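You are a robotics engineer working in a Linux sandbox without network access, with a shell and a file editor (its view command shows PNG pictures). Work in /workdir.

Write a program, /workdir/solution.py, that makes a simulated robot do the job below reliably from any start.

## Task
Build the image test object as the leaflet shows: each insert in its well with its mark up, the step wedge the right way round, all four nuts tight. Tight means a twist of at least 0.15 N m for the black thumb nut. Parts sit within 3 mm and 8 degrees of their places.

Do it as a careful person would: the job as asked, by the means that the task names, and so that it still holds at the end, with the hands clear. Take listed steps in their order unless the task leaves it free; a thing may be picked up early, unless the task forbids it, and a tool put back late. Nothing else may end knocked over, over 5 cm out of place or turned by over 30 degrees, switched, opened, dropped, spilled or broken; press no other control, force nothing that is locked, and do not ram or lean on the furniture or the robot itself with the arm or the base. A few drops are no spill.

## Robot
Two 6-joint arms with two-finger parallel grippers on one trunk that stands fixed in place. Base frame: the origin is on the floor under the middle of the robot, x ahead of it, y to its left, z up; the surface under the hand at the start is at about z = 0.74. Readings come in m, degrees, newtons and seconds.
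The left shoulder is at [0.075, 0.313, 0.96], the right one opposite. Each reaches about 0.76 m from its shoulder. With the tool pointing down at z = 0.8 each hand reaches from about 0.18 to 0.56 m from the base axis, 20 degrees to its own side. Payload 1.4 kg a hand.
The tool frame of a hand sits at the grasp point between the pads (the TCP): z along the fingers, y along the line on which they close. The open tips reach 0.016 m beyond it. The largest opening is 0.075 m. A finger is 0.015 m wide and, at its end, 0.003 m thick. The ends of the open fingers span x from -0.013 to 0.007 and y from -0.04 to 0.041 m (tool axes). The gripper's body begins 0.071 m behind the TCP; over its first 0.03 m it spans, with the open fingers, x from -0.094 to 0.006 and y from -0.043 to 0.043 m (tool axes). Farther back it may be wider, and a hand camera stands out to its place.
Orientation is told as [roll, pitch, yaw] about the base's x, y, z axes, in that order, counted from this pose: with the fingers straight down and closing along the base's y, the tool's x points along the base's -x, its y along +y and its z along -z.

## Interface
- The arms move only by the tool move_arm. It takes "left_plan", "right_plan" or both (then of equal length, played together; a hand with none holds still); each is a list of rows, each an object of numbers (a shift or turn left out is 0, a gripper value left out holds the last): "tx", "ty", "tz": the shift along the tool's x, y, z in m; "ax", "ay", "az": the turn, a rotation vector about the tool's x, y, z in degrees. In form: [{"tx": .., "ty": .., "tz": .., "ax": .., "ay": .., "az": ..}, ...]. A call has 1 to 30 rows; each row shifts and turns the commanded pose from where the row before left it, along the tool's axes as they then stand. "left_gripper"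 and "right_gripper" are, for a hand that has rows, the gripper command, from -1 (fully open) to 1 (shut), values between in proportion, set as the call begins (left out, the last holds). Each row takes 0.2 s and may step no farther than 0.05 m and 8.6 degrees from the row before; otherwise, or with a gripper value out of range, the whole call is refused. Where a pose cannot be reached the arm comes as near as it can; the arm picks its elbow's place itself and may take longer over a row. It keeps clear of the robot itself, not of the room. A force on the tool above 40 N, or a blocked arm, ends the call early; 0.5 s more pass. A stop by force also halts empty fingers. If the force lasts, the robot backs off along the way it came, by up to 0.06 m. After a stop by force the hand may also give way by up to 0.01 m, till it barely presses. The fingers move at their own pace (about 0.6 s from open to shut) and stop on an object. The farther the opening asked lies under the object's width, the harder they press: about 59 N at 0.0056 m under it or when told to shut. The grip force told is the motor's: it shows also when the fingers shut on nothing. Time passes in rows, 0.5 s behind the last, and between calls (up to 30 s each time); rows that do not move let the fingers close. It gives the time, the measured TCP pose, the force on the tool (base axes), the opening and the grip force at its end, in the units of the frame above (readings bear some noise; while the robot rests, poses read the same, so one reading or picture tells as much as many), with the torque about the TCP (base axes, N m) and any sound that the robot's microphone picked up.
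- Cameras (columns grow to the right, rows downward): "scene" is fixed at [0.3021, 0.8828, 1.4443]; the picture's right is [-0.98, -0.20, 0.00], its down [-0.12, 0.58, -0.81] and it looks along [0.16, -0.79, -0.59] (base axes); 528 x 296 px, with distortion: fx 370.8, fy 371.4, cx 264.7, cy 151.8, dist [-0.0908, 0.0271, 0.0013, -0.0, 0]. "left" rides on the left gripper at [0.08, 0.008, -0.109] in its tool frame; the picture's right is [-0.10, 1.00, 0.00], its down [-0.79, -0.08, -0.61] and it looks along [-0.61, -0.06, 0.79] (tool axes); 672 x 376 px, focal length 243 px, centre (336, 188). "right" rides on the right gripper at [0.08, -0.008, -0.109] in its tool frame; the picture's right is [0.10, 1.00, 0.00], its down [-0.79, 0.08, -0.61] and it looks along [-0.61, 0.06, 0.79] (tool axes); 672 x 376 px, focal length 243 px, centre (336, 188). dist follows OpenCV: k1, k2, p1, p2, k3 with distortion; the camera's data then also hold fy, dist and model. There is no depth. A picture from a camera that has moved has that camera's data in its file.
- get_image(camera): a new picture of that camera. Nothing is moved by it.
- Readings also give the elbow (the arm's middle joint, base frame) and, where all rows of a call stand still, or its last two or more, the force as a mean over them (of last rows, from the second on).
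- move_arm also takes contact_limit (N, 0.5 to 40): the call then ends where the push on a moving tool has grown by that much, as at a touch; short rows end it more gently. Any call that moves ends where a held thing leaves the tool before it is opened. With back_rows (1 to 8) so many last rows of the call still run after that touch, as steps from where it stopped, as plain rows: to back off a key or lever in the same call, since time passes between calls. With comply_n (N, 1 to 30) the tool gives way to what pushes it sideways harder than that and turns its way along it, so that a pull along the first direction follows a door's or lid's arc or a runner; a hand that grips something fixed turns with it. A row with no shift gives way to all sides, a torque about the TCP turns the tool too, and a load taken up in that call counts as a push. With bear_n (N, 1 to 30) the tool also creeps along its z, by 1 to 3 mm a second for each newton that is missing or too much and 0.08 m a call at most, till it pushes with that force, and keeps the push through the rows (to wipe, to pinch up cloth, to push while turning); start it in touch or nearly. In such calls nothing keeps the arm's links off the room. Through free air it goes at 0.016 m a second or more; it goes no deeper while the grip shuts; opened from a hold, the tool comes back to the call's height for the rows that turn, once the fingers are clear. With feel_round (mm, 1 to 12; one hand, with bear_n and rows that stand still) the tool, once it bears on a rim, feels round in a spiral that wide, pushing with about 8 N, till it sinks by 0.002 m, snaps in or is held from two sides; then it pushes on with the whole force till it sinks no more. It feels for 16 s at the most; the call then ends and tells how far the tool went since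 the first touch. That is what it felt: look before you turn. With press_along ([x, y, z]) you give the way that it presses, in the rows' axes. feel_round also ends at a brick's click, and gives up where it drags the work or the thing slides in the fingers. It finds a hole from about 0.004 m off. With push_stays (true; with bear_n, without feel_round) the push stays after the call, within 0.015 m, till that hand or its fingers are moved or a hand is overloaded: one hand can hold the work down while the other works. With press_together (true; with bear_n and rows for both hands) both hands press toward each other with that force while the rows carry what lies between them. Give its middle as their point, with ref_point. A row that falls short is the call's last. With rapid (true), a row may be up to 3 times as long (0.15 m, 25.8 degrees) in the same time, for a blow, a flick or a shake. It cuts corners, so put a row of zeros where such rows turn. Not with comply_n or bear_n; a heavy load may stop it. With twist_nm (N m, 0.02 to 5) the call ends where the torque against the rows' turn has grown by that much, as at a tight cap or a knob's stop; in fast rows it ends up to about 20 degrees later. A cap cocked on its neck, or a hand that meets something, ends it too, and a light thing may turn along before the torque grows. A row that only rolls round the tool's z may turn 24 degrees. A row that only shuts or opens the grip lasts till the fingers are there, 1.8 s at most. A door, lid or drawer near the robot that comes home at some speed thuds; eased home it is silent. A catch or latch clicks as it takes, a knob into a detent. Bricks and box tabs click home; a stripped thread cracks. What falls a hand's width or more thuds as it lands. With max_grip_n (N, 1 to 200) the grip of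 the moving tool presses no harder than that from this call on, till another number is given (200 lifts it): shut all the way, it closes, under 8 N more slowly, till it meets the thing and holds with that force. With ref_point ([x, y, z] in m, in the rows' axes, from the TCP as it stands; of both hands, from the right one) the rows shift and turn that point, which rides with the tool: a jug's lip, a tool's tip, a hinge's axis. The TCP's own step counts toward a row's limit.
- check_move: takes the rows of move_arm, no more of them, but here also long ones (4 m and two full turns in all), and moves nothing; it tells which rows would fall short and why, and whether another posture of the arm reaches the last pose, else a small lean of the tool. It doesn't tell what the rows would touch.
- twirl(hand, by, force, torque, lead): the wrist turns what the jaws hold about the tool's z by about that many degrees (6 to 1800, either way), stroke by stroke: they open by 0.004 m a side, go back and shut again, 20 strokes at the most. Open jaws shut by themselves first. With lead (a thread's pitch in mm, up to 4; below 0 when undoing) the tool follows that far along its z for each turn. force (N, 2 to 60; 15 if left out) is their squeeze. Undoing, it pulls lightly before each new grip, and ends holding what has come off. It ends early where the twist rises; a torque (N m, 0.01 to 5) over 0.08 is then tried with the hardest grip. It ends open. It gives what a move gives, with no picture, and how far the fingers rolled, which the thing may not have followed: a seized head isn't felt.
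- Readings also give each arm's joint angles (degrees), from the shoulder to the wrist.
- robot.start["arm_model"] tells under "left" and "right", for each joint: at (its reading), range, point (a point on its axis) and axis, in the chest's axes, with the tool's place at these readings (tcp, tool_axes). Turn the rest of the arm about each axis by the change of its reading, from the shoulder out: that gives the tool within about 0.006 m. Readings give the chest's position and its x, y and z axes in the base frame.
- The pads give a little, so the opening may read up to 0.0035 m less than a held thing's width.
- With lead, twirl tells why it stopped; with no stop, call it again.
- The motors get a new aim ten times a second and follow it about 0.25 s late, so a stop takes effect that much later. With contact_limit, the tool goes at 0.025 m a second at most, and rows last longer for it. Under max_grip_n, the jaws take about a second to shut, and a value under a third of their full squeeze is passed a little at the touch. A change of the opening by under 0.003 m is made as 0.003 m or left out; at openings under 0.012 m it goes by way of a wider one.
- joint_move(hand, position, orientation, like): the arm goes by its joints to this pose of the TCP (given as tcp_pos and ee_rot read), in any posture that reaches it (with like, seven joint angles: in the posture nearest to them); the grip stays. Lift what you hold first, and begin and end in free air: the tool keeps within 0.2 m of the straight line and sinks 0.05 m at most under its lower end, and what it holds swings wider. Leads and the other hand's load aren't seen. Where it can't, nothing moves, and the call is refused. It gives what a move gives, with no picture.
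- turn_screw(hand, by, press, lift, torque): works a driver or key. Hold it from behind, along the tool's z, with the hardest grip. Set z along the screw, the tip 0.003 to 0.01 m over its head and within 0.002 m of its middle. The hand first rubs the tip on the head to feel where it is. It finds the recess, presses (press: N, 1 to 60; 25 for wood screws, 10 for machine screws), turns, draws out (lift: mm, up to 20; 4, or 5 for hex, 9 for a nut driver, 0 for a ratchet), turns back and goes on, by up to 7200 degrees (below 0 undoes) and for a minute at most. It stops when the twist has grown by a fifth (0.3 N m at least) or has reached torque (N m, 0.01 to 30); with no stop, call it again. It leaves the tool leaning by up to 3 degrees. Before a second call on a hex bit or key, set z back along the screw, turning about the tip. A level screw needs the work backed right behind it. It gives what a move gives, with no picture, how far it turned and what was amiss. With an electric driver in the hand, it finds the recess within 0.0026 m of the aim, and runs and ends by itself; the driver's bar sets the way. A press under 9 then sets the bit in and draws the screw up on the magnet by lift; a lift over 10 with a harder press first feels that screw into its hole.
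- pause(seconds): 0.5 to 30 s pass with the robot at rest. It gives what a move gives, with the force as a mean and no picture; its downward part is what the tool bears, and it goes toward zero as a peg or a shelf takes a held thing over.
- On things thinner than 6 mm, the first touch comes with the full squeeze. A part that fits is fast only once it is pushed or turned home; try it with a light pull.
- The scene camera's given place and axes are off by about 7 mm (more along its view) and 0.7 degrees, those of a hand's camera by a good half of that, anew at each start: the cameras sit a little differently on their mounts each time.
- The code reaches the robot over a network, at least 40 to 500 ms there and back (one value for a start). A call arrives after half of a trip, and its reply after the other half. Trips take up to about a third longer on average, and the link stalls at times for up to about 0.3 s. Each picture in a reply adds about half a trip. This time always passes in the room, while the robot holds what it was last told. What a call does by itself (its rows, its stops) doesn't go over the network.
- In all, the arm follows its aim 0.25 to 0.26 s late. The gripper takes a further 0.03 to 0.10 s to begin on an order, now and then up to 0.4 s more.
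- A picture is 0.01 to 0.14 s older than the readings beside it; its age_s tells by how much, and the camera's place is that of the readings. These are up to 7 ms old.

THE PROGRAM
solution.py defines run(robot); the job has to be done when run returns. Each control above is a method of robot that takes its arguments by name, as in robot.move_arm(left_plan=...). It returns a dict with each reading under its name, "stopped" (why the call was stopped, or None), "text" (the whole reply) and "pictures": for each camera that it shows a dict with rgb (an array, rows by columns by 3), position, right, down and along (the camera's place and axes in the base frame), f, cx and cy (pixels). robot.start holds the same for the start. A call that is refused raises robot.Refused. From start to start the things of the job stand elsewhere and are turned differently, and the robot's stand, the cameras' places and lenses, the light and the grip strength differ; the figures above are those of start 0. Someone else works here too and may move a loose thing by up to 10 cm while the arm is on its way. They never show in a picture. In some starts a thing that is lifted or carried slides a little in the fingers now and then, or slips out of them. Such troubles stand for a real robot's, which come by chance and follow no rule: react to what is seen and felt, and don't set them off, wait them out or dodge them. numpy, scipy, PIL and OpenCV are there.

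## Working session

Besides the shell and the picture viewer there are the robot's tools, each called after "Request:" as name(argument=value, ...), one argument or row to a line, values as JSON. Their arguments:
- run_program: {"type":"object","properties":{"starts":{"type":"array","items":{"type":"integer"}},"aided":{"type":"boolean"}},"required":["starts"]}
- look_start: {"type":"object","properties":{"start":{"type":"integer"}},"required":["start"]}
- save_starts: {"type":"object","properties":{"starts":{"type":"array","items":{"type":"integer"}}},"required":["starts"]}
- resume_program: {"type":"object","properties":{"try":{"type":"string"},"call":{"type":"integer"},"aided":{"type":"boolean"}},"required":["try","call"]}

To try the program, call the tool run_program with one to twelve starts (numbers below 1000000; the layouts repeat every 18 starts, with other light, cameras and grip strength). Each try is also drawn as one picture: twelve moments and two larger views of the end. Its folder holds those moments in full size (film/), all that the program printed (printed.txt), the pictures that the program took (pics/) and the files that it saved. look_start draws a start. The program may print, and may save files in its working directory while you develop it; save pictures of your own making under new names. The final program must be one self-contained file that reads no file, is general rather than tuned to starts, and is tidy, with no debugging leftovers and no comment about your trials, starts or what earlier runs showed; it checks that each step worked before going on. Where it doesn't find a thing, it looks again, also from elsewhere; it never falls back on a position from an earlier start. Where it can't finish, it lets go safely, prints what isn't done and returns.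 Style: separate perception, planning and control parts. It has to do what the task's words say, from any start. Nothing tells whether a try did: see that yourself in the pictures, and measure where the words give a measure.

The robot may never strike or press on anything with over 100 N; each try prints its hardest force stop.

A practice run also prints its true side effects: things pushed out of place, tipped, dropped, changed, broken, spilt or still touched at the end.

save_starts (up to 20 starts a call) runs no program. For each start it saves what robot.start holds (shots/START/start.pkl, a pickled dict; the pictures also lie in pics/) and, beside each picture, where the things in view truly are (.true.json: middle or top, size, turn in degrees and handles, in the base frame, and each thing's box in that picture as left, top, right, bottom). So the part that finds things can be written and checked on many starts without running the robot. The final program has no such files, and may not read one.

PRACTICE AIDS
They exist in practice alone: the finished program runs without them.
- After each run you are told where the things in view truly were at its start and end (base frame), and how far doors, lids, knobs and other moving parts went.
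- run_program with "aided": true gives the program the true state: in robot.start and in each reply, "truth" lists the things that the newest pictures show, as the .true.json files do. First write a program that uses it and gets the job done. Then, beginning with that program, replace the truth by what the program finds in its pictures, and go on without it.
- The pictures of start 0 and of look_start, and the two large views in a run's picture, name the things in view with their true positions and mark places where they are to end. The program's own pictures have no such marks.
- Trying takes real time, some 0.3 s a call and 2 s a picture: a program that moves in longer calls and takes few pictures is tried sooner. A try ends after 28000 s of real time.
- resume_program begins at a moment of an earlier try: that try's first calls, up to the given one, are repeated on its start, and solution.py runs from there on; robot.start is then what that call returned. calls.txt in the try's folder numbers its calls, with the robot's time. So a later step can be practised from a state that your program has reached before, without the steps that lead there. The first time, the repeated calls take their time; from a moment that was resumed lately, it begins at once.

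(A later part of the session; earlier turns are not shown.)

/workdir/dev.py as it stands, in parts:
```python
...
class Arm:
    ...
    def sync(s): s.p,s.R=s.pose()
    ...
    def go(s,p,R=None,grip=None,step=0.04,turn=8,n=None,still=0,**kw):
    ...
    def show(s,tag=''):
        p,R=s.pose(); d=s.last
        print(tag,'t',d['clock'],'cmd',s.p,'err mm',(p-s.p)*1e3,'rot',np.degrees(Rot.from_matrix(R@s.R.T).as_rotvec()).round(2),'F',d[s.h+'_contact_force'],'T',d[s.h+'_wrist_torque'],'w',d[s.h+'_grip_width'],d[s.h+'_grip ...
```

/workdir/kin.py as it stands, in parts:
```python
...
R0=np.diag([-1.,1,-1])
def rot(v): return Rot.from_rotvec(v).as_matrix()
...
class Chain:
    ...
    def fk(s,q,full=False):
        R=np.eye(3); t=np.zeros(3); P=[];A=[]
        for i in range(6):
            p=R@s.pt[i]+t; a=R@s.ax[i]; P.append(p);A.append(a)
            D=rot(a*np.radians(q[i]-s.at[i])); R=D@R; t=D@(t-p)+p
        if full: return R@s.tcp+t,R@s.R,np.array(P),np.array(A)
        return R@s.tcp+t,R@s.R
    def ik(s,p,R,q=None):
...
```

```bash
cd /workdir; ls runs/003_start0 runs/003_start0/pics | tr '\n' ' '; head -c 1500 runs/003_start0/printed.txt; cat runs/003_start0/calls.txt | cut -c1-200 | head -12
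```

```text
runs/003_start0: calls.txt film film.png log.pkl pics printed.txt solution.py  runs/003_start0/pics: 000_left.json 000_left.png 000_right.json 000_right.png 000_scene.json 000_scene.png 002_left.json 002_left.png 004_left.json 004_left.png 007_left.json 007_left.png 009_left.json 009_left.png 011_left.json 011_left.png 013_left.json 013_left.png 016_left.json 016_left.png 018_left.json 018_left.png 020_left.json 020_left.png 022_left.json 022_left.png 025_left.json 025_left.png 027_right.json 027_right.png 030_right.json 030_right.png 032_right.json 032_right.png 034_right.json 034_right.png 037_right.json 037_right.png /workdir/runs/003_start0 ['Refused', 'start']
 t 2.2 cmd [0.45 0.3  0.96] err mm [-2.7  0.5  1.2] rot [-0.3  -0.2  -0.25] F [-6.2, 0.0, -2.0] T [-0.05, -0.04, -0.01] w 0.0749 0.0 None
clock: 2.2
left_tcp_pos: [0.4473, 0.3005, 0.9612]
left_ee_rot: [-0.3, -10.2, -0.2]
left_contact_force: [-6.2, 0.0, -2.0]
left_wrist_torque: [-0.05, -0.04, -0.01]
left_grip_width: 0.0749
left_gripper_force: 0.0
left_joint angles: [-0.2, 26.1, 0.0, 75.8, 67.9, 89.6, -0.4]
left_elbow: [0.1962, 0.3001, 1.197]
right_tcp_pos: [0.3179, -0.1011, 0.9638]
right_ee_rot: [0.7, -0.2, 0.0]
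right_contact_force: [-0.1, 0.6, -0.1]
right_wrist_torque: [0.0, 0.02, -0.01]
right_grip_width: 0.0749
right_gripper_force: 0.0
right_joint angles: [33.1, 19.2, 0.0, 85.7, 74.5, 89.5, 33.2]
right_elbow: [0.1491, -0.2421, 1.209]
left joints allow a turn about the tool's z of: [120.0, -120.0]
chest position: [-0.0, 0.0003, 0.9599]
chest axes: [[1.0, 0.0, 0.0], [0.0, 1.0, 0.0], [0.0, 0.0, 1.0]]
dict_keys([])
taken dict_keys(['stopped', 'text', 'taken', 'truth', 'pictures'])
 t 4.1 cmd [0.6  0.29 0.9 ] err mm [-0.5  0.5  1.8] rot [-0.38  0.   -0.24] F [-6.6, 0.4, -0.7] T [-0.02, -0.05, -0.03] w 0.0749 0.0 None
 t 5.4 cmd [0.72 0.22 0.96] err mm [-96.8  57.6 -43. ] rot [ 1.6  19.15  8.19] F [2.0, -0.7, -0.1] T [0.04, 0.04, 0.07] w 0.0749 0.1 None
 t 6.8 cmd [0.75 0.22 0.89] err mm [-120.2   60.3  -56.7] rot [ 1.74 19.64  8.01] F [5.2, -0.5, -0.8] T [0.0, 0.06, -0.02] w 0.0749 0.0 None
 t 8.6 cmd [0.72 0.1  0.96] err mm [-84.3  81 2.2 s move_arm
2 2.4 s get_image
3 4.1 s move_arm
4 4.3 s get_image
5 5.4 s move_arm
6 5.5 s get_image
7 6.8 s move_arm
8 7.0 s get_image
9 8.6 s move_arm
10 8.7 s get_image
11 9.9 s move_arm
12 10.1 s get_image
```

```bash
cd /workdir; cat > mont.py <<'EOF'
import sys,cv2,numpy as np
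def mont(files,out,cols=2,scale=1.0):
    ims=[]
    for f in files:
        im=cv2.imread(f) if isinstance(f,str) else f.copy()
        im=cv2.resize(im,None,fx=scale,fy=scale,interpolation=cv2.INTER_CUBIC if scale>1 else cv2.INTER_AREA)
        if isinstance(f,str): cv2.putText(im,f.split('/')[-1][:-4],(3,14),0,0.5,(0,255,255),1)
        ims.append(im)
    h=max(i.shape[0] for i in ims); w=max(i.shape[1] for i in ims)
    ims=[cv2.copyMakeBorder(i,0,h-i.shape[0],0,w-i.shape[1],0) for i in ims]
    while len(ims)%cols: ims.append(np.zeros_like(ims[0]))
    cv2.imwrite(out,np.vstack([np.hstack(ims[i:i+cols]) for i in range(0,len(ims),cols)]))
if __name__=='__main__':
    mont(sys.argv[4:],sys.argv[1],int(sys.argv[2]),float(sys.argv[3]))
EOF
P=runs/003_start0/pics; python3 mont.py tmp/m.png 2 1.1 $P/004_left.png $P/009_left.png $P/013_left.png $P/018_left.png $P/022_left.png $P/027_right.png
python3 -c "
import pickle
log=pickle.load(open('runs/003_start0/log.pkl','rb'))
for i in [2,12]: print(log[i][1]['text'][:700]); print()
print([t['name'] for t in log[1][2]['truth']])
"
```

```text
clock: 5.4
left_tcp_pos: [0.6232, 0.2776, 0.917]
left_ee_rot: [-0.4, -25.8, -1.5]
left_contact_force: [2.0, -0.7, -0.1]
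left_wrist_torque: [0.04, 0.04, 0.07]
left_grip_width: 0.0749
left_gripper_force: 0.1
left_joint angles: [2.2, 66.7, 0.0, 16.6, 70.9, 89.9, 0.7]
left_elbow: [0.3219, 0.2902, 1.0651]
left hand out of reach, approached as far as the arm can: row 1 (row 1: the arm can't take that pose from this posture; short by 0.008 m and 1.0 degrees)
right_tcp_pos: [0.318, -0.1012, 0.9638]
right_ee_rot: [0.7, -0.2, 0.0]
right_contact_force: [0.3, 0.1, -0.2]
right_wrist_torque: [-0.03, 0.0, 0.0]
right_grip_width: 0.0749
right_gripper_force: 0.0
right_joint angles: [33.1, 19.2, 0.0, 85.7, 74.

clock: 22.4
left_tcp_pos: [0.2906, 0.3847, 0.9669]
left_ee_rot: [2.2, 14.6, 10.1]
left_contact_force: [0.7, -0.3, -0.2]
left_wrist_torque: [0.02, -0.05, 0.04]
left_grip_width: 0.0749
left_gripper_force: 0.0
left_joint angles: [-16.5, 16.6, 0.0, 92.8, 84.9, 93.8, -6.2]
left_elbow: [0.1521, 0.3269, 1.213]
right_tcp_pos: [0.5578, -0.1905, 0.8934]
right_ee_rot: [0.6, -11.7, 0.0]
right_contact_force: [3.8, 0.8, 0.0]
right_wrist_torque: [0.04, -0.1, -0.04]
right_grip_width: 0.0749
right_gripper_force: 0.1
right_joint angles: [12.0, 66.3, 0.0, 20.9, 81.1, 91.8, 11.7]
right_elbow: [0.3159, -0.246, 1.0661]
right hand out of reach, approached as far as the arm can: row 1 (row 1: the arm can't take tha

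['pink insert plate', 'blue fibre insert', 'yellow speck insert', 'green mass insert', 'green mass insert', 'blue fibre insert', 'yellow speck insert', 'yellow speck insert', 'green mass insert', 'blue fibre insert', 'step wedge', 'clear cover plate', 'red contrast plug', 'white spacer', 'white spacer', 'white spacer']
```

View /workdir/tmp/m.png

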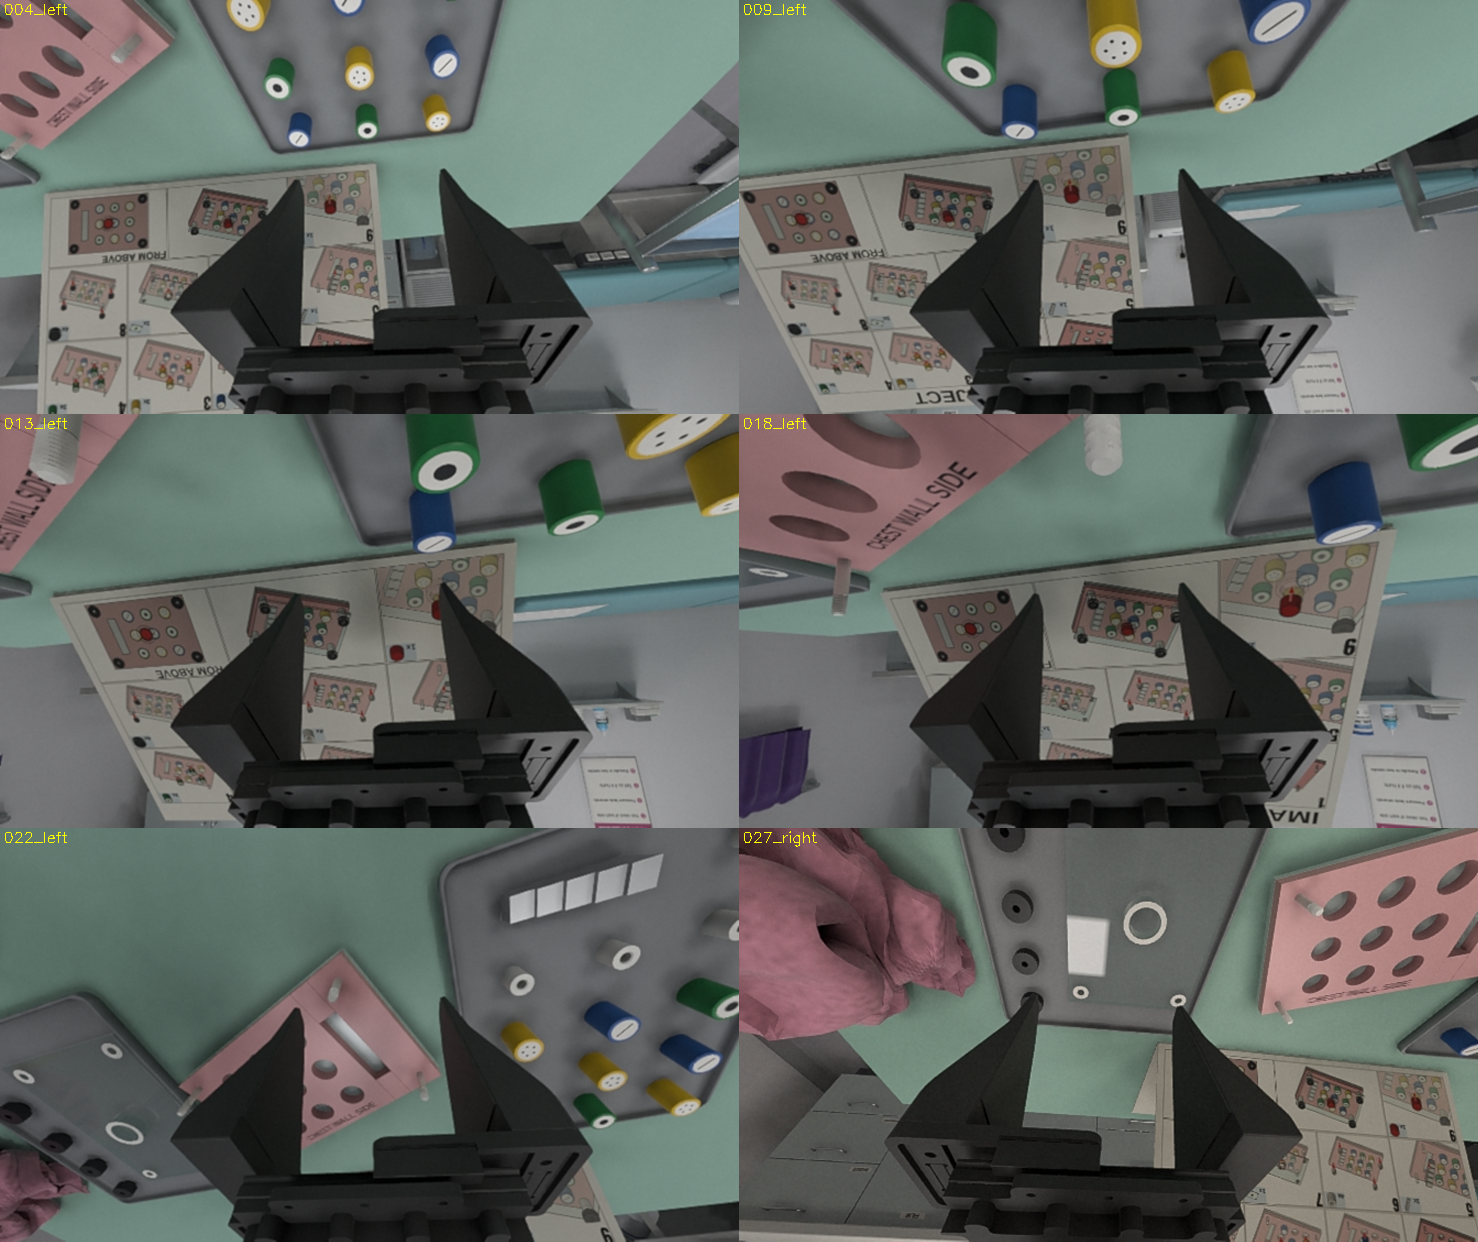

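```bash
cd /workdir; cat > tmp/search.py <<'EOF'
import sys; sys.path.insert(0,'/workdir')
import pickle,numpy as np
from kin import *
from scipy.optimize import differential_evolution
d=pickle.load(open('shots/0/start.pkl','rb'))
BL=np.array([0.718,0.31,0.745]); ex=np.array([-0.04,-1,0.]);ex/=np.linalg.norm(ex); ey=np.array([0.5,-0.02,0.866]); n=np.cross(ex,ey)
cams={'left':(np.array([0.08,0.008,-0.109]),np.array([[-.1,1,0],[-.79,-.08,-.61],[-.61,-.06,.79]])),'right':(np.array([0.08,-0.008,-0.109]),np.array([[.1,1,0],[-.79,.08,-.61],[-.61,.06,.79]]))}
body=np.array([[x,y,z] for x,z in [(0,0.016),(-0.094,-0.07),(0.006,-0.07),(0.1,-0.1),(-0.094,-0.2)] for y in (-0.05,0.05)])
out=[]
panels=[(c*0.1+0.01,r*0.085+0.005,0.1,0.085) for r in (2,1) for c in range(4)]+[(c*0.133+0.01,0.005,0.133,0.085) for c in range(3)]
for (u,v,w,h) in panels:
    hand='left' if u<0.2 else 'right'
    C=Chain(d,hand); cp,cR=cams[hand]
    P=np.array([BL+ex*(u+a*w)+ey*(v+b*h) for a,b in [(0,0),(1,0),(1,1),(0,1)]])
    def cost(q):
        p,R=C.fk(q); B=p+body@R.T
        pen=100*max(0,0.035-((B-BL)@n).min())+100*max(0,0.82-B[:,2].min())
        X=(P-(p+R@cp))@R@cR.T
        if X[:,2].min()<0.03: return 100+pen
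        uv=X[:,:2]/X[:,2:]*243
        pen+=0.05*(np.maximum(0,np.abs(uv[:,0])-300).sum()+np.maximum(0,-175-uv[:,1]).sum()+np.maximum(0,uv[:,1]+35).sum())
        s=min(np.linalg.norm(uv[1]-uv[0])/w,np.linalg.norm(uv[2]-uv[3])/w,np.linalg.norm(uv[2]-uv[1])/h,np.linalg.norm(uv[3]-uv[0])/h)
        return pen-s/1000
    r=differential_evolution(cost,[(-45,45),(20,85),(16,100),(-30,85),(50,130),(-110,110)],maxiter=60,popsize=12,seed=1,polish=False)
    print(hand,u,v,r.x.round(0),round(r.fun,2),C.fk(r.x)[0].round(3)); out.append((hand,r.x.round(1).tolist()))
pickle.dump(out,open('tmp/views.pkl','wb'))
EOF
time python3 tmp/search.py
```

```text
left 0.01 0.17500000000000002 [10. 58. 37. 21. 81.  6.] -1.31 [0.732 0.149 1.003]
left 0.11 0.17500000000000002 [ 10.  56.  57. -10. 107.  10.] -1.32 [0.764 0.22  0.972]
right 0.21000000000000002 0.17500000000000002 [ 30.  63.  51.   9.  84. -70.] -1.14 [0.679 0.027 0.891]
right 0.31000000000000005 0.17500000000000002 [  6.  68.  36.   9.  68. 102.] -1.23 [ 0.76  -0.123  0.975]
left 0.01 0.09000000000000001 [-5. 64. 23. 43. 93.  3.] -1.22 [0.71  0.37  0.958]
left 0.11 0.09000000000000001 [21. 51. 67. -3. 90.  9.] -1.31 [0.683 0.053 0.922]
right 0.21000000000000002 0.09000000000000001 [ 27.  29.  99.  -3. 127.  33.] -0.97 [ 0.576 -0.125  0.935]
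right 0.31000000000000005 0.09000000000000001 [ 19.  74.  20.  23.  75. -75.] -1.17 [ 0.753 -0.053  0.955]
left 0.01 0.005 [ 1. 71. 29. 37. 95.  8.] -1.33 [0.712 0.302 0.858]
left 0.14300000000000002 0.005 [20. 55. 58. 16. 79. 14.] -1.19 [0.648 0.042 0.886]
right 0.276 0.005 [ 17.  62.  40.  36. 107.  18.] -1.17 [ 0.675 -0.147  0.883]
real	0m5.494s
user	0m5.617s
sys	0m0.044s
```

```bash
cd /workdir; sed -i 's/maxiter=60,popsize=12/maxiter=300,popsize=20,tol=1e-4/; s/(16,100)/(22,100)/' tmp/search.py; python3 tmp/search.py
cat >> dev.py <<'EOF'
    def q(s): return np.array(s.last[s.h+'_joint angles'])[[0,1,3,4,5,6]]
    def path(s,poses,grip=None,**kw):
        rows=[]
        for p,R in poses:
            rows+=s.rows(p,R); s.p,s.R=p,R
        while rows:
            k={s.h+'_plan':rows[:30]}; rows=rows[30:]
            if grip is not None: k[s.h+'_gripper']=grip
            s.last=s.r.move_arm(**k,**kw)
            if 'out of reach' in s.last['text'] or s.last['stopped']:
                print('SHORT',[l for l in s.last['text'].split('\n') if 'reach' in l],s.last['stopped']); s.sync(); break
        return s.last
    def goq(s,q,**kw):
        C=Chain(s.r.start,s.h); q0,_=C.ik(s.p,s.R,s.q()); q=np.array(q,float)
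        n=int(np.abs(q-q0).max()/4)+1
        return s.path([C.fk(q0+(q-q0)*(i+1)/n) for i in range(n)],**kw)
EOF
cat > solution.py <<'EOF'
import sys,os,time
sys.path.insert(0,'/workdir')
from dev import *
def run(robot):
    A={h:Arm(robot,h) for h in ('left','right')}
    log=[]
    V=pickle.load(open('/workdir/tmp/views.pkl','rb'))
    for h in A:
        a=A[h]; q0=a.q()
        for hh,q in V:
            if hh!=h: continue
            back=np.array(q); back[1]-=25; back[2]+=25
            a.goq(back); a.goq(q); a.show(); log.append((h,a.last,robot.get_image(camera=h))); a.goq(back)
        a.goq(q0)
    pickle.dump(log,open('log.pkl','wb'))
EOF
```

```text
left 0.01 0.17500000000000002 [  2.  59.  56. -18. 103.   6.] -1.48 [0.784 0.307 0.975]
left 0.11 0.17500000000000002 [ 11.  69.  23.  12.  75. -75.] -1.31 [0.793 0.149 1.037]
right 0.21000000000000002 0.17500000000000002 [ 26.  85.  23. -30.  87.  -1.] -1.3 [0.759 0.044 0.966]
right 0.31000000000000005 0.17500000000000002 [23. 76. 22.  0. 95.  8.] -1.42 [ 0.762 -0.013  0.977]
left 0.01 0.09000000000000001 [-13.  62.  41.   3.  53.  97.] -1.32 [0.753 0.325 1.035]
left 0.11 0.09000000000000001 [  6.  68.  24.  39. 103.  14.] -1.44 [0.723 0.264 0.928]
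right 0.21000000000000002 0.09000000000000001 [ 14.  81.  27.   5.  69. 105.] -1.37 [ 0.749 -0.025  0.919]
right 0.31000000000000005 0.09000000000000001 [  4.  75.  31.   9.  61. 101.] -1.37 [ 0.758 -0.126  0.943]
left 0.01 0.005 [-3. 73. 23. 44. 95.  6.] -1.44 [0.704 0.341 0.863]
left 0.14300000000000002 0.005 [ 11.  73.  22.  45. 103.  17.] -1.44 [0.698 0.208 0.862]
right 0.276 0.005 [ 19.  72.  26.  43. 112.  27.] -1.42 [ 0.679 -0.137  0.861]
```

Request:
run_program(
  starts=[0],
)

```text
start 0: the program ran to its end; ended at 104 s after 47 calls; force stops 0; side effects: none; picture: runs/004_start0/film.png
truly, at the start (base frame, m): pink insert plate middle [0.534, 0.039, 0.766], turned 111.0 degrees; blue fibre insert middle [0.545, 0.29, 0.758], turned -90.0 degrees; yellow speck insert middle [0.649, 0.356, 0.758], turned -90.0 degrees; green mass insert middle [0.597, 0.224, 0.758], turned -90.0 degrees; green mass insert middle [0.649, 0.29, 0.758], turned -90.0 degrees; blue fibre insert middle [0.597, 0.356, 0.758], turned -90.0 degrees; yellow speck insert middle [0.545, 0.224, 0.758], turned -90.0 degrees; yellow speck insert middle [0.597, 0.29, 0.758], turned -90.0 degrees; green mass insert middle [0.545, 0.356, 0.758], turned -90.0 degrees; blue fibre insert middle [0.649, 0.224, 0.758], turned -90.0 degrees; step wedge middle [0.441, 0.254, 0.758], turned 0.0 degrees; clear cover plate middle [0.545, -0.176, 0.753], turned 0.0 degrees; red contrast plug middle [0.282, -0.231, 0.751], turned 0.0 degrees; white spacer middle [0.493, 0.356, 0.753], turned -90.0 degrees; white spacer middle [0.493, 0.29, 0.753], turned -90.0 degrees; white spacer middle [0.493, 0.224, 0.753], turned -90.0 degrees
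truly, at the end (base frame, m): pink insert plate middle [0.534, 0.039, 0.766], turned 111.0 degrees; blue fibre insert middle [0.545, 0.29, 0.758], turned -90.0 degrees; yellow speck insert middle [0.649, 0.356, 0.758], turned -90.0 degrees; green mass insert middle [0.597, 0.224, 0.758], turned -90.0 degrees; green mass insert middle [0.649, 0.29, 0.758], turned -90.0 degrees; blue fibre insert middle [0.597, 0.356, 0.758], turned -90.0 degrees; yellow speck insert middle [0.545, 0.224, 0.758], turned -90.0 degrees; yellow speck insert middle [0.597, 0.29, 0.758], turned -90.0 degrees; green mass insert middle [0.545, 0.356, 0.758], turned -90.0 degrees; blue fibre insert middle [0.649, 0.224, 0.758], turned -90.0 degrees; step wedge middle [0.441, 0.254, 0.758], turned 0.0 degrees; clear cover plate middle [0.545, -0.176, 0.753], turned 0.0 degrees; red contrast plug middle [0.282, -0.231, 0.751], turned 0.0 degrees; white spacer middle [0.493, 0.356, 0.753], turned -90.0 degrees; white spacer middle [0.493, 0.29, 0.753], turned -90.0 degrees; white spacer middle [0.493, 0.224, 0.753], turned -90.0 degrees
 t 7.3 cmd [0.7843 0.3068 0.9757] err mm [-0.1406  0.8699  7.4249] rot [ 0.32 -0.71 -0.24] F [-8.5, -0.3, 0.3] T [-0.01, -0.02, -0.02] w 0.0749 0.1 None
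 t 16.8 cmd [0.7929 0.1489 1.0377] err mm [-0.0185  2.3939  8.803 ] rot [-0.68 -0.54  0.4 ] F [-8.4, 1.7, -0.6] T [-0.04, -0.11, 0.01] w 0.0749 0.1 None
 t 31.2 cmd [0.7534 0.3251 1.0353] err mm [-0.2331 -0.6141  7.3151] rot [ 0.77 -1.36  0.26] F [-8.6, -3.1, -1.0] T [0.08, -0.02, 0.01] w 0.0749 0.2 None
 t 40.9 cmd [0.7228 0.2645 0.9288] err mm [0.5733 0.0807 6.3477] rot [-0.78 -0.74  0.14] F [-7.0, 1.8, -0.8] T [-0.05, -0.03, 0.02] w 0.0749 0.0 None
 t 46.9 cmd [0.7046 0.3407 0.863 ] err mm [ 1.5068 -0.0364  5.9116] rot [-0.16 -0.42  0.29] F [-5.7, -0.2, 1.1] T [-0.03, -0.06, 0.02] w 0.0749 0.0 None
 t 52.7 cmd [0.6974 0.2086 0.8614] err mm [ 0.3703 -0.8453  8.512 ] rot [-0.29 -0.47 -0.3 ] F [0.6, -0.3, 0.0] T [-0.03, 0.02, -0.03] w 0.0749 0.0 None
 t 67.3 cmd [0.7585 0.0438 0.966 ] err mm [-3.4452  2.1289  5.3494] rot [ 0.47 -0.07  0.29] F [-8.5, -3.4, 1.9] T [0.01, -0.04, 0.0] w 0.0749 0.1 None
 t 74.0 cmd [ 0.7624 -0.0124  0.9777] err mm [-1.2847  3.3197  7.4991] rot [-0.04 -0.89  0.73] F [-7.7, -2.7, 0.4] T [0.01, -0.09, 0.04] w 0.0749 0.0 None
 t 84.3 cmd [ 0.7491 -0.0251  0.9189] err mm [-1.2091  2.7821  6.9668] rot [-0.01 -0.84  0.34] F [5.3, 1.0, -1.9] T [-0.04, 0.09, 0.03] w 0.0749 0.1 None
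 t 90.0 cmd [ 0.7584 -0.1261  0.9423] err mm [-0.6652  2.7312  5.4454] rot [ 0.13 -0.44 -0.1 ] F [-11.0, -1.1, 0.4] T [-0.03, -0.06, -0.03] w 0.0749 0.0 None
 t 98.9 cmd [ 0.6792 -0.1363  0.8612] err mm [0.8197 0.8628 5.5834] rot [ 0.54 -0.31  0.15] F [-7.7, -2.3, 0.7] T [0.05, -0.02, 0.03] w 0.0749 0.1 None
```

```bash
cd /workdir; cat > tmp/rect.py <<'EOF'
import sys; sys.path.insert(0,'/workdir')
import pickle,numpy as np,cv2
from mont import mont
log=pickle.load(open(sys.argv[1],'rb'))
BL=np.array([0.718,0.31,0.745]); ex=np.array([-0.04,-1,0.]);ex/=np.linalg.norm(ex); ey=np.array([0.5,-0.02,0.866])
panels=[(c*0.1+0.01,r*0.085+0.005,0.1,0.085) for r in (2,1) for c in range(4)]+[(c*0.133+0.01,0.005,0.133,0.085) for c in range(3)]
panels=[p for p in panels if p[0]<0.2]+[p for p in panels if p[0]>=0.2]
ims=[]
for (h,_,d),(u,v,w,hh) in zip(log,panels):
    pic=d['pictures'][h]
    U,V=np.meshgrid(u+w/2+np.arange(-0.095,0.095,0.00025),v+hh/2-np.arange(-0.065,0.065,0.00025))
    X=BL+U[...,None]*ex+V[...,None]*ey-pic['position']
    z=X@pic['along']
    im=cv2.remap(pic['rgb'][...,::-1].copy(),(X@pic['right']/z*pic['f']+pic['cx']).astype('f4'),(X@pic['down']/z*pic['f']+pic['cy']).astype('f4'),cv2.INTER_LANCZOS4)
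    ims.append(np.clip(im*1.5,0,255).astype('u1'))
mont(ims[:6],'tmp/m.png',2); mont(ims[6:],'tmp/m2.png',2)
EOF
python3 tmp/rect.py runs/004_start0/log.pkl
```

```text
(no output)
```

View /workdir/tmp/m.png

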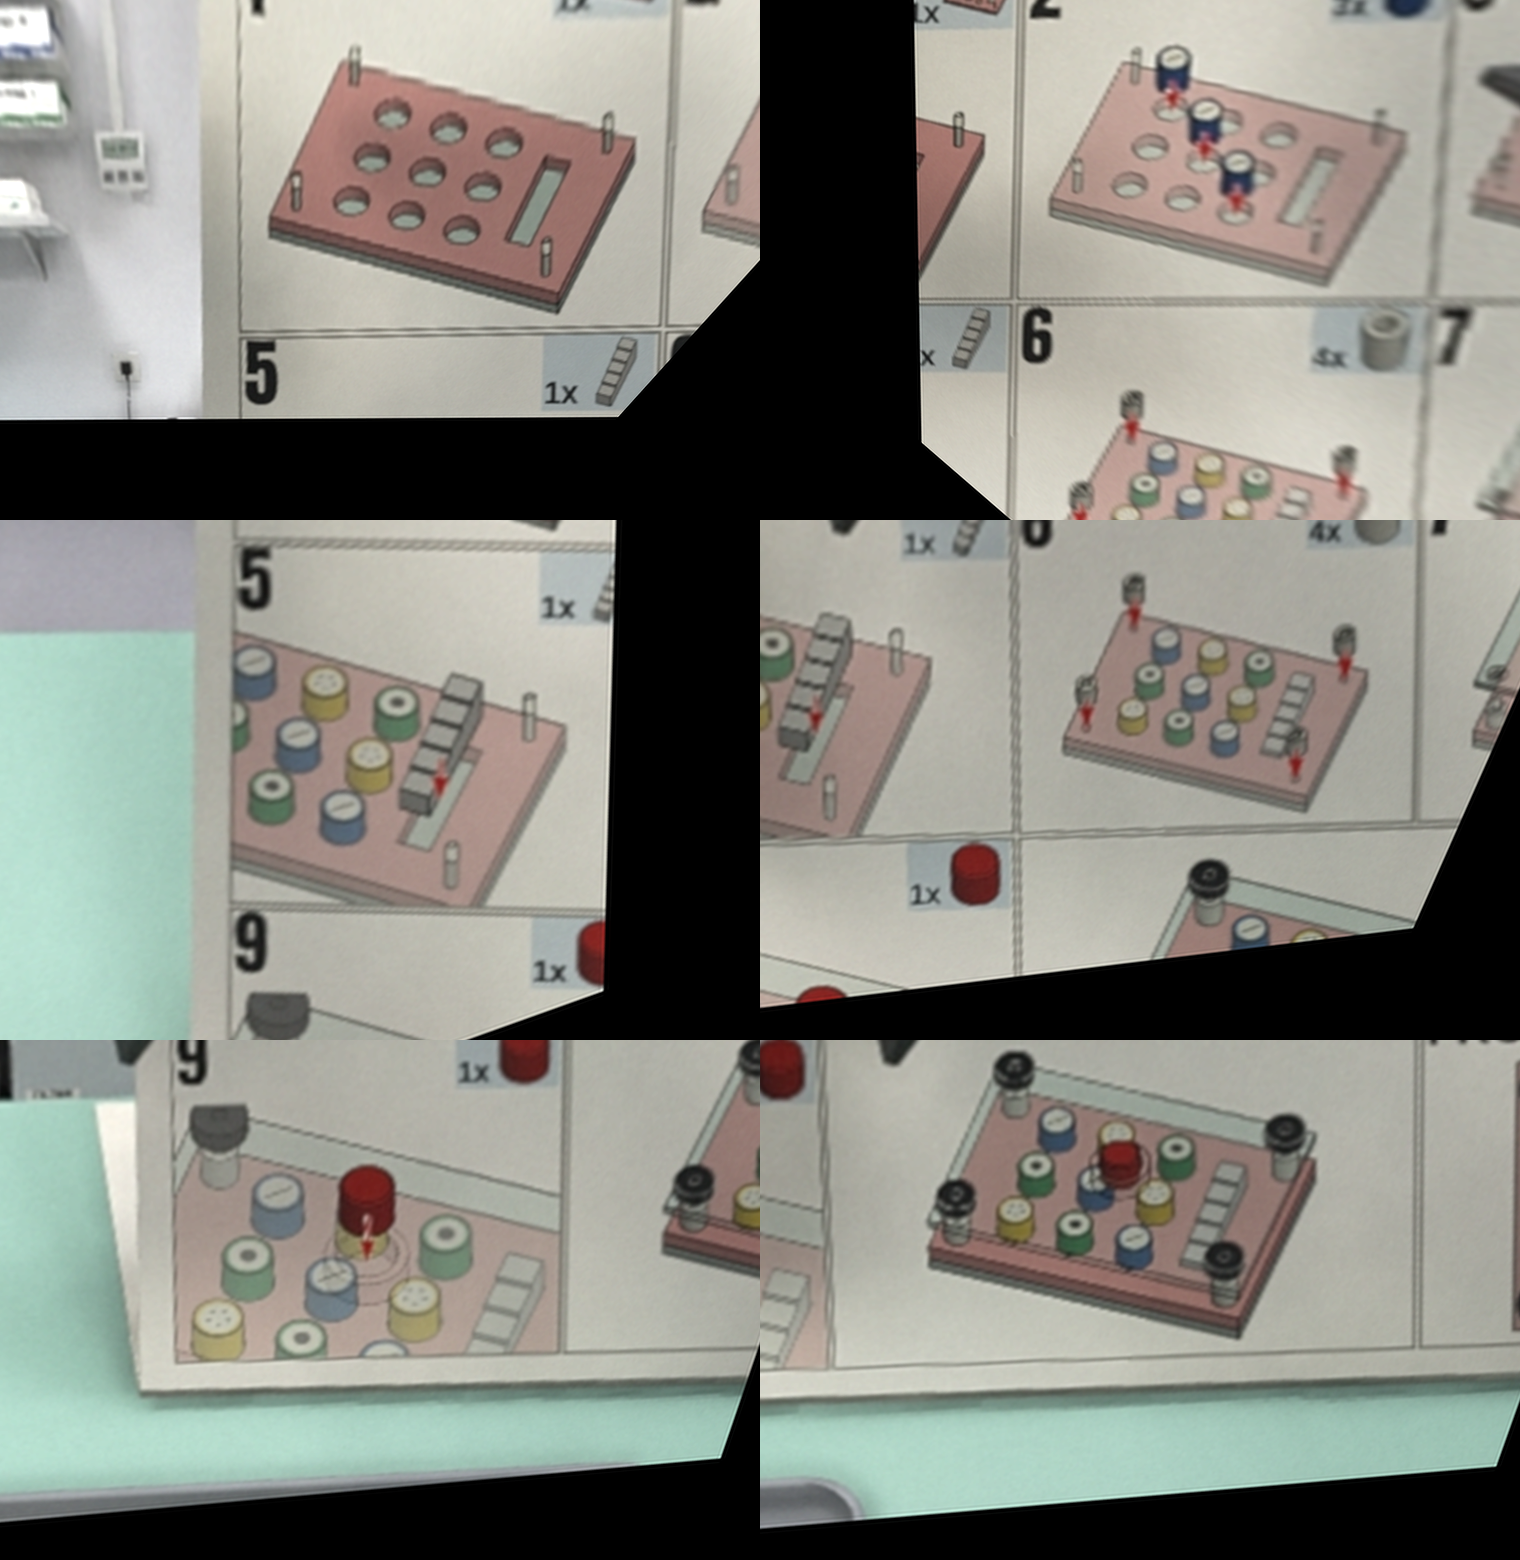

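View /workdir/tmp/m2.png

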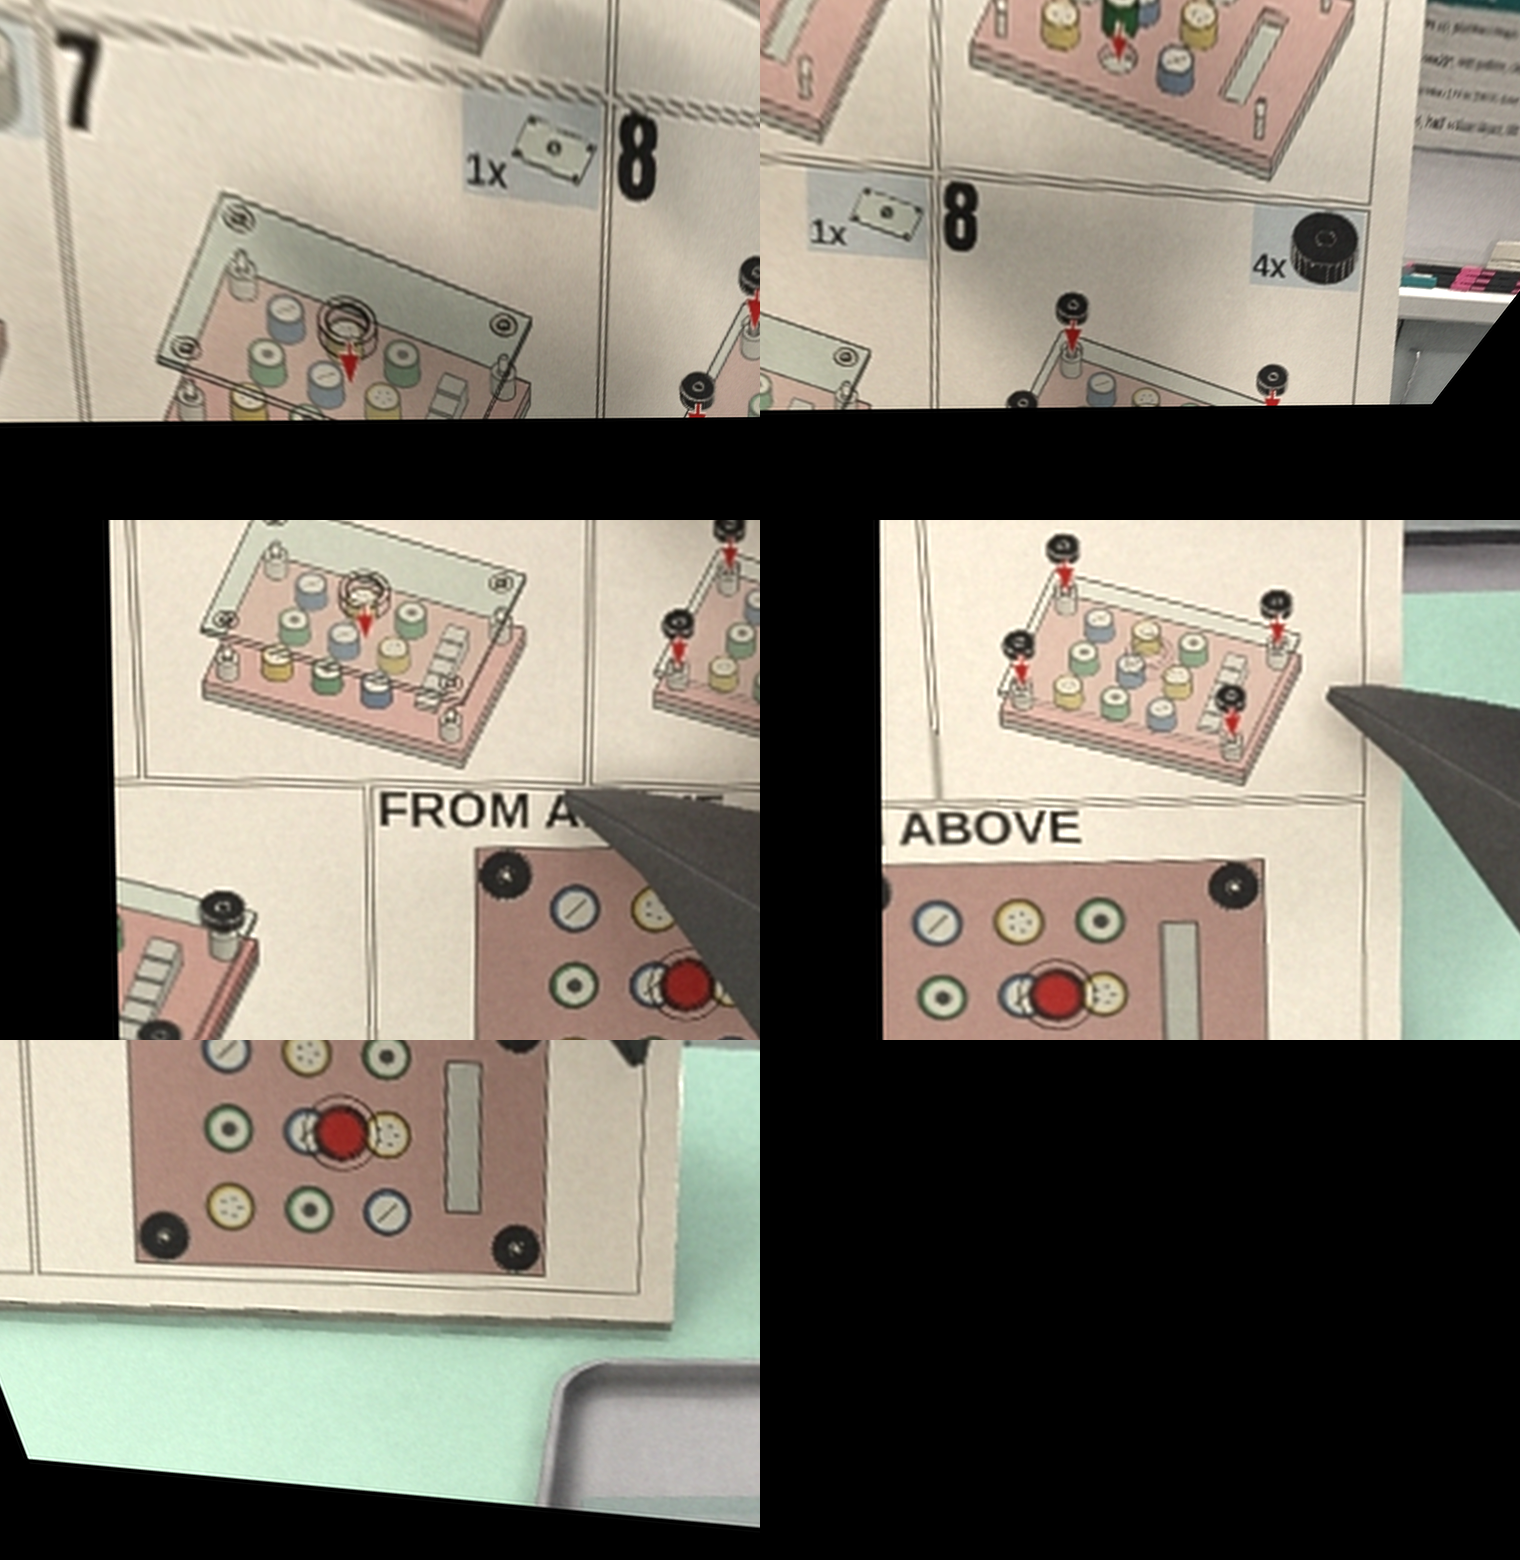

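```bash
cd /workdir
cat > solution.py <<'EOF'
import sys,os,time
sys.path.insert(0,'/workdir')
from dev import *
T=lambda t,y=0,r=0: rot([0,0,np.radians(y)])@rot([0,-np.radians(t),0])@rot([np.radians(r),0,0])@R0
def run(robot):
    A={h:Arm(robot,h) for h in ('left','right')}
    log=[]; rng=np.random.default_rng(0)
    pl=[t for t in robot.start['truth'] if 'pink' in t['name']][0]; c=np.array(pl['centre'])
    A['right'].goq([-20,15,90,75,90,0])
    for h in A:
        a=A[h]; C=Chain(robot.start,h); s=1 if h=='left' else -1
        az=np.degrees(np.arctan2(c[1]-0.3*s,c[0]-0.06)); n=0
        while n<22:
            yaw=az+rng.uniform(-90,90); t=rng.uniform(-8,30); R=T(t,yaw,rng.uniform(-8,8))
            p=c+[rng.uniform(-.04,.04),rng.uniform(-.04,.04),rng.uniform(0.07,0.14)]
            look=R@np.array([-0.33,0,0.94]); cam=p+R@[0.08,0,-0.109]; hit=cam+look*(0.756-cam[2])/look[2]
            p[:2]+=c[:2]-hit[:2]+rng.uniform(-.02,.02,2)
            q,e=C.ik(p,R,[az*(-s),50,50,70,90,0])
            if e>1e-4 or q[2]<20 or q[3]>86 or abs(q[5])>110: continue
            n+=1
            a.goq(q); a.show(); log.append((h,(a.p,a.R),a.last,robot.get_image(camera=h)))
        a.goq([az*(-s),55,50,65,90,0])
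        q,e=C.ik(c+[0.0,0,0.075],T(10,az),[az*(-s),50,50,70,90,0]); a.goq(q)
        for ax in range(3):
            for k in [1,1,1,1,-1,-1,-1,-1]:
                a.go(a.p+k*0.0015*np.eye(3)[ax]); a.show('step'); log.append((h,(a.p,a.R),a.last,robot.get_image(camera=h)))
        a.goq([-20,15,90,75,90,0])
    pickle.dump((robot.start,log),open('log.pkl','wb'))
EOF
```

```text
(no output)
```

Request:
run_program(
  starts=[3],
  aided=true,
)

```text
start 3: the program ran to its end; ended at 246 s after 195 calls; force stops 0; side effects: none; picture: runs/005_start3/film.png
truly, at the start (base frame, m): pink insert plate middle [0.456, -0.005, 0.766], turned 179.0 degrees; blue fibre insert middle [0.545, 0.29, 0.758], turned -90.0 degrees; yellow speck insert middle [0.649, 0.356, 0.758], turned -90.0 degrees; green mass insert middle [0.597, 0.224, 0.758], turned -90.0 degrees; green mass insert middle [0.649, 0.29, 0.758], turned -90.0 degrees; blue fibre insert middle [0.597, 0.356, 0.758], turned -90.0 degrees; yellow speck insert middle [0.545, 0.224, 0.758], turned -90.0 degrees; yellow speck insert middle [0.597, 0.29, 0.758], turned -90.0 degrees; green mass insert middle [0.545, 0.356, 0.758], turned -90.0 degrees; blue fibre insert middle [0.649, 0.224, 0.758], turned -90.0 degrees; step wedge middle [0.441, 0.254, 0.758], turned 0.0 degrees; clear cover plate middle [0.545, -0.176, 0.753], turned 0.0 degrees; red contrast plug middle [0.253, -0.242, 0.751], turned 144.0 degrees; white spacer middle [0.493, 0.356, 0.753], turned -90.0 degrees; white spacer middle [0.493, 0.29, 0.753], turned -90.0 degrees; white spacer middle [0.493, 0.224, 0.753], turned -90.0 degrees
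truly, at the end (base frame, m): pink insert plate middle [0.456, -0.005, 0.766], turned 179.0 degrees; blue fibre insert middle [0.545, 0.29, 0.758], turned -90.0 degrees; yellow speck insert middle [0.649, 0.356, 0.758], turned -90.0 degrees; green mass insert middle [0.597, 0.224, 0.758], turned -90.0 degrees; green mass insert middle [0.649, 0.29, 0.758], turned -90.0 degrees; blue fibre insert middle [0.597, 0.356, 0.758], turned -90.0 degrees; yellow speck insert middle [0.545, 0.224, 0.758], turned -90.0 degrees; yellow speck insert middle [0.597, 0.29, 0.758], turned -90.0 degrees; green mass insert middle [0.545, 0.356, 0.758], turned -90.0 degrees; blue fibre insert middle [0.649, 0.224, 0.758], turned -90.0 degrees; step wedge middle [0.441, 0.254, 0.758], turned 0.0 degrees; clear cover plate middle [0.545, -0.176, 0.753], turned 0.0 degrees; red contrast plug middle [0.253, -0.242, 0.751], turned 144.0 degrees; white spacer middle [0.493, 0.224, 0.753], turned -90.0 degrees; white spacer middle [0.441, 0.356, 0.753], turned -90.0 degrees; black thumb nut middle [0.649, -0.284, 0.751], turned -90.0 degrees
075 0.1 None
step t 227.0 cmd [ 0.456  -0.0035  0.841 ] err mm [-2.3943 -2.6958 -5.3981] rot [-0.44  0.92  0.15] F [-3.6, -4.1, -0.5] T [0.06, 0.0, 0.02] w 0.075 0.0 None
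step t 227.9 cmd [ 0.456 -0.002  0.841] err mm [-1.7943 -1.6958 -2.8981] rot [-0.2   0.6   0.15] F [-0.1, 0.1, -0.9] T [0.01, 0.02, 0.05] w 0.075 0.0 None
step t 228.9 cmd [ 0.456  -0.0005  0.841 ] err mm [-0.4943 -0.8958  0.1019] rot [0.1  0.2  0.15] F [-2.9, -2.1, 0.1] T [0.01, -0.01, 0.04] w 0.075 0.0 None
step t 229.9 cmd [0.456 0.001 0.841] err mm [-0.2943 -1.2958  1.7019] rot [0.22 0.04 0.15] F [-2.8, -3.4, -0.2] T [0.07, 0.04, 0.04] w 0.075 0.2 None
step t 230.9 cmd [ 0.456  -0.0005  0.841 ] err mm [0.2057 0.3042 3.0019] rot [ 0.28 -0.04  0.15] F [2.3, 1.7, 0.9] T [-0.02, 0.02, 0.04] w 0.075 0.1 None
step t 231.9 cmd [ 0.456 -0.002  0.841] err mm [-0.3943  1.0042  1.6019] rot [0.16 0.12 0.05] F [2.2, 1.4, 0.0] T [0.01, 0.04, -0.03] w 0.075 0.0 None
step t 232.9 cmd [ 0.456  -0.0035  0.841 ] err mm [-2.7943 -0.2958 -3.3981] rot [-0.26  0.68  0.05] F [4.0, 3.5, -0.3] T [0.03, -0.01, 0.0] w 0.075 0.0 None
step t 233.9 cmd [ 0.456 -0.005  0.841] err mm [-3.3943  0.1042 -4.4981] rot [-0.38  0.84 -0.05] F [2.6, 2.7, -0.3] T [0.03, 0.08, -0.01] w 0.075 0.1 None
step t 234.9 cmd [ 0.456  -0.005   0.8425] err mm [-3.5943  0.3042 -5.9981] rot [-0.38  0.84 -0.05] F [2.3, 1.2, -0.5] T [0.01, 0.01, 0.01] w 0.075 0.2 None
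step t 235.9 cmd [ 0.456 -0.005  0.844] err mm [-2.9943 -0.6958 -6.6981] rot [-0.44  0.92 -0.05] F [3.9, 2.0, -1.0] T [0.05, 0.0, -0.01] w 0.075 0.1 None
step t 236.9 cmd [ 0.456  -0.005   0.8455] err mm [-3.6943 -0.4958 -8.0981] rot [-0.5   1.   -0.05] F [-1.0, -1.2, -1.8] T [0.06, 0.01, 0.02] w 0.075 0.1 None
step t 237.9 cmd [ 0.456 -0.005  0.847] err mm [-3.0943  0.4042 -6.2981] rot [-0.44  0.92 -0.05] F [-1.0, -0.3, -0.1] T [0.04, 0.0, 0.01] w 0.075 0.1 None
step t 238.9 cmd [ 0.456  -0.005   0.8455] err mm [-2.9943  0.3042 -4.8981] rot [-0.44  0.92 -0.05] F [-0.6, -0.6, -1.1] T [0.05, -0.01, 0.02] w 0.075 0.0 None
step t 239.9 cmd [ 0.456 -0.005  0.844] err mm [-2.5943  0.2042 -3.8981] rot [-0.32  0.76 -0.05] F [3.9, 2.5, 0.6] T [0.01, -0.02, 0.0] w 0.075 0.1 None
step t 240.8 cmd [ 0.456  -0.005   0.8425] err mm [-2.6943  0.1042 -3.2981] rot [-0.32  0.76 -0.05] F [3.4, 2.0, -0.5] T [0.05, 0.07, -0.04] w 0.075 0.1 None
step t 241.8 cmd [ 0.456 -0.005  0.841] err mm [-2.4943  0.0042 -3.4981] rot [-0.32  0.76 -0.05] F [6.1, 3.2, -0.6] T [0.04, 0.05, -0.01] w 0.075 0.1 None
```

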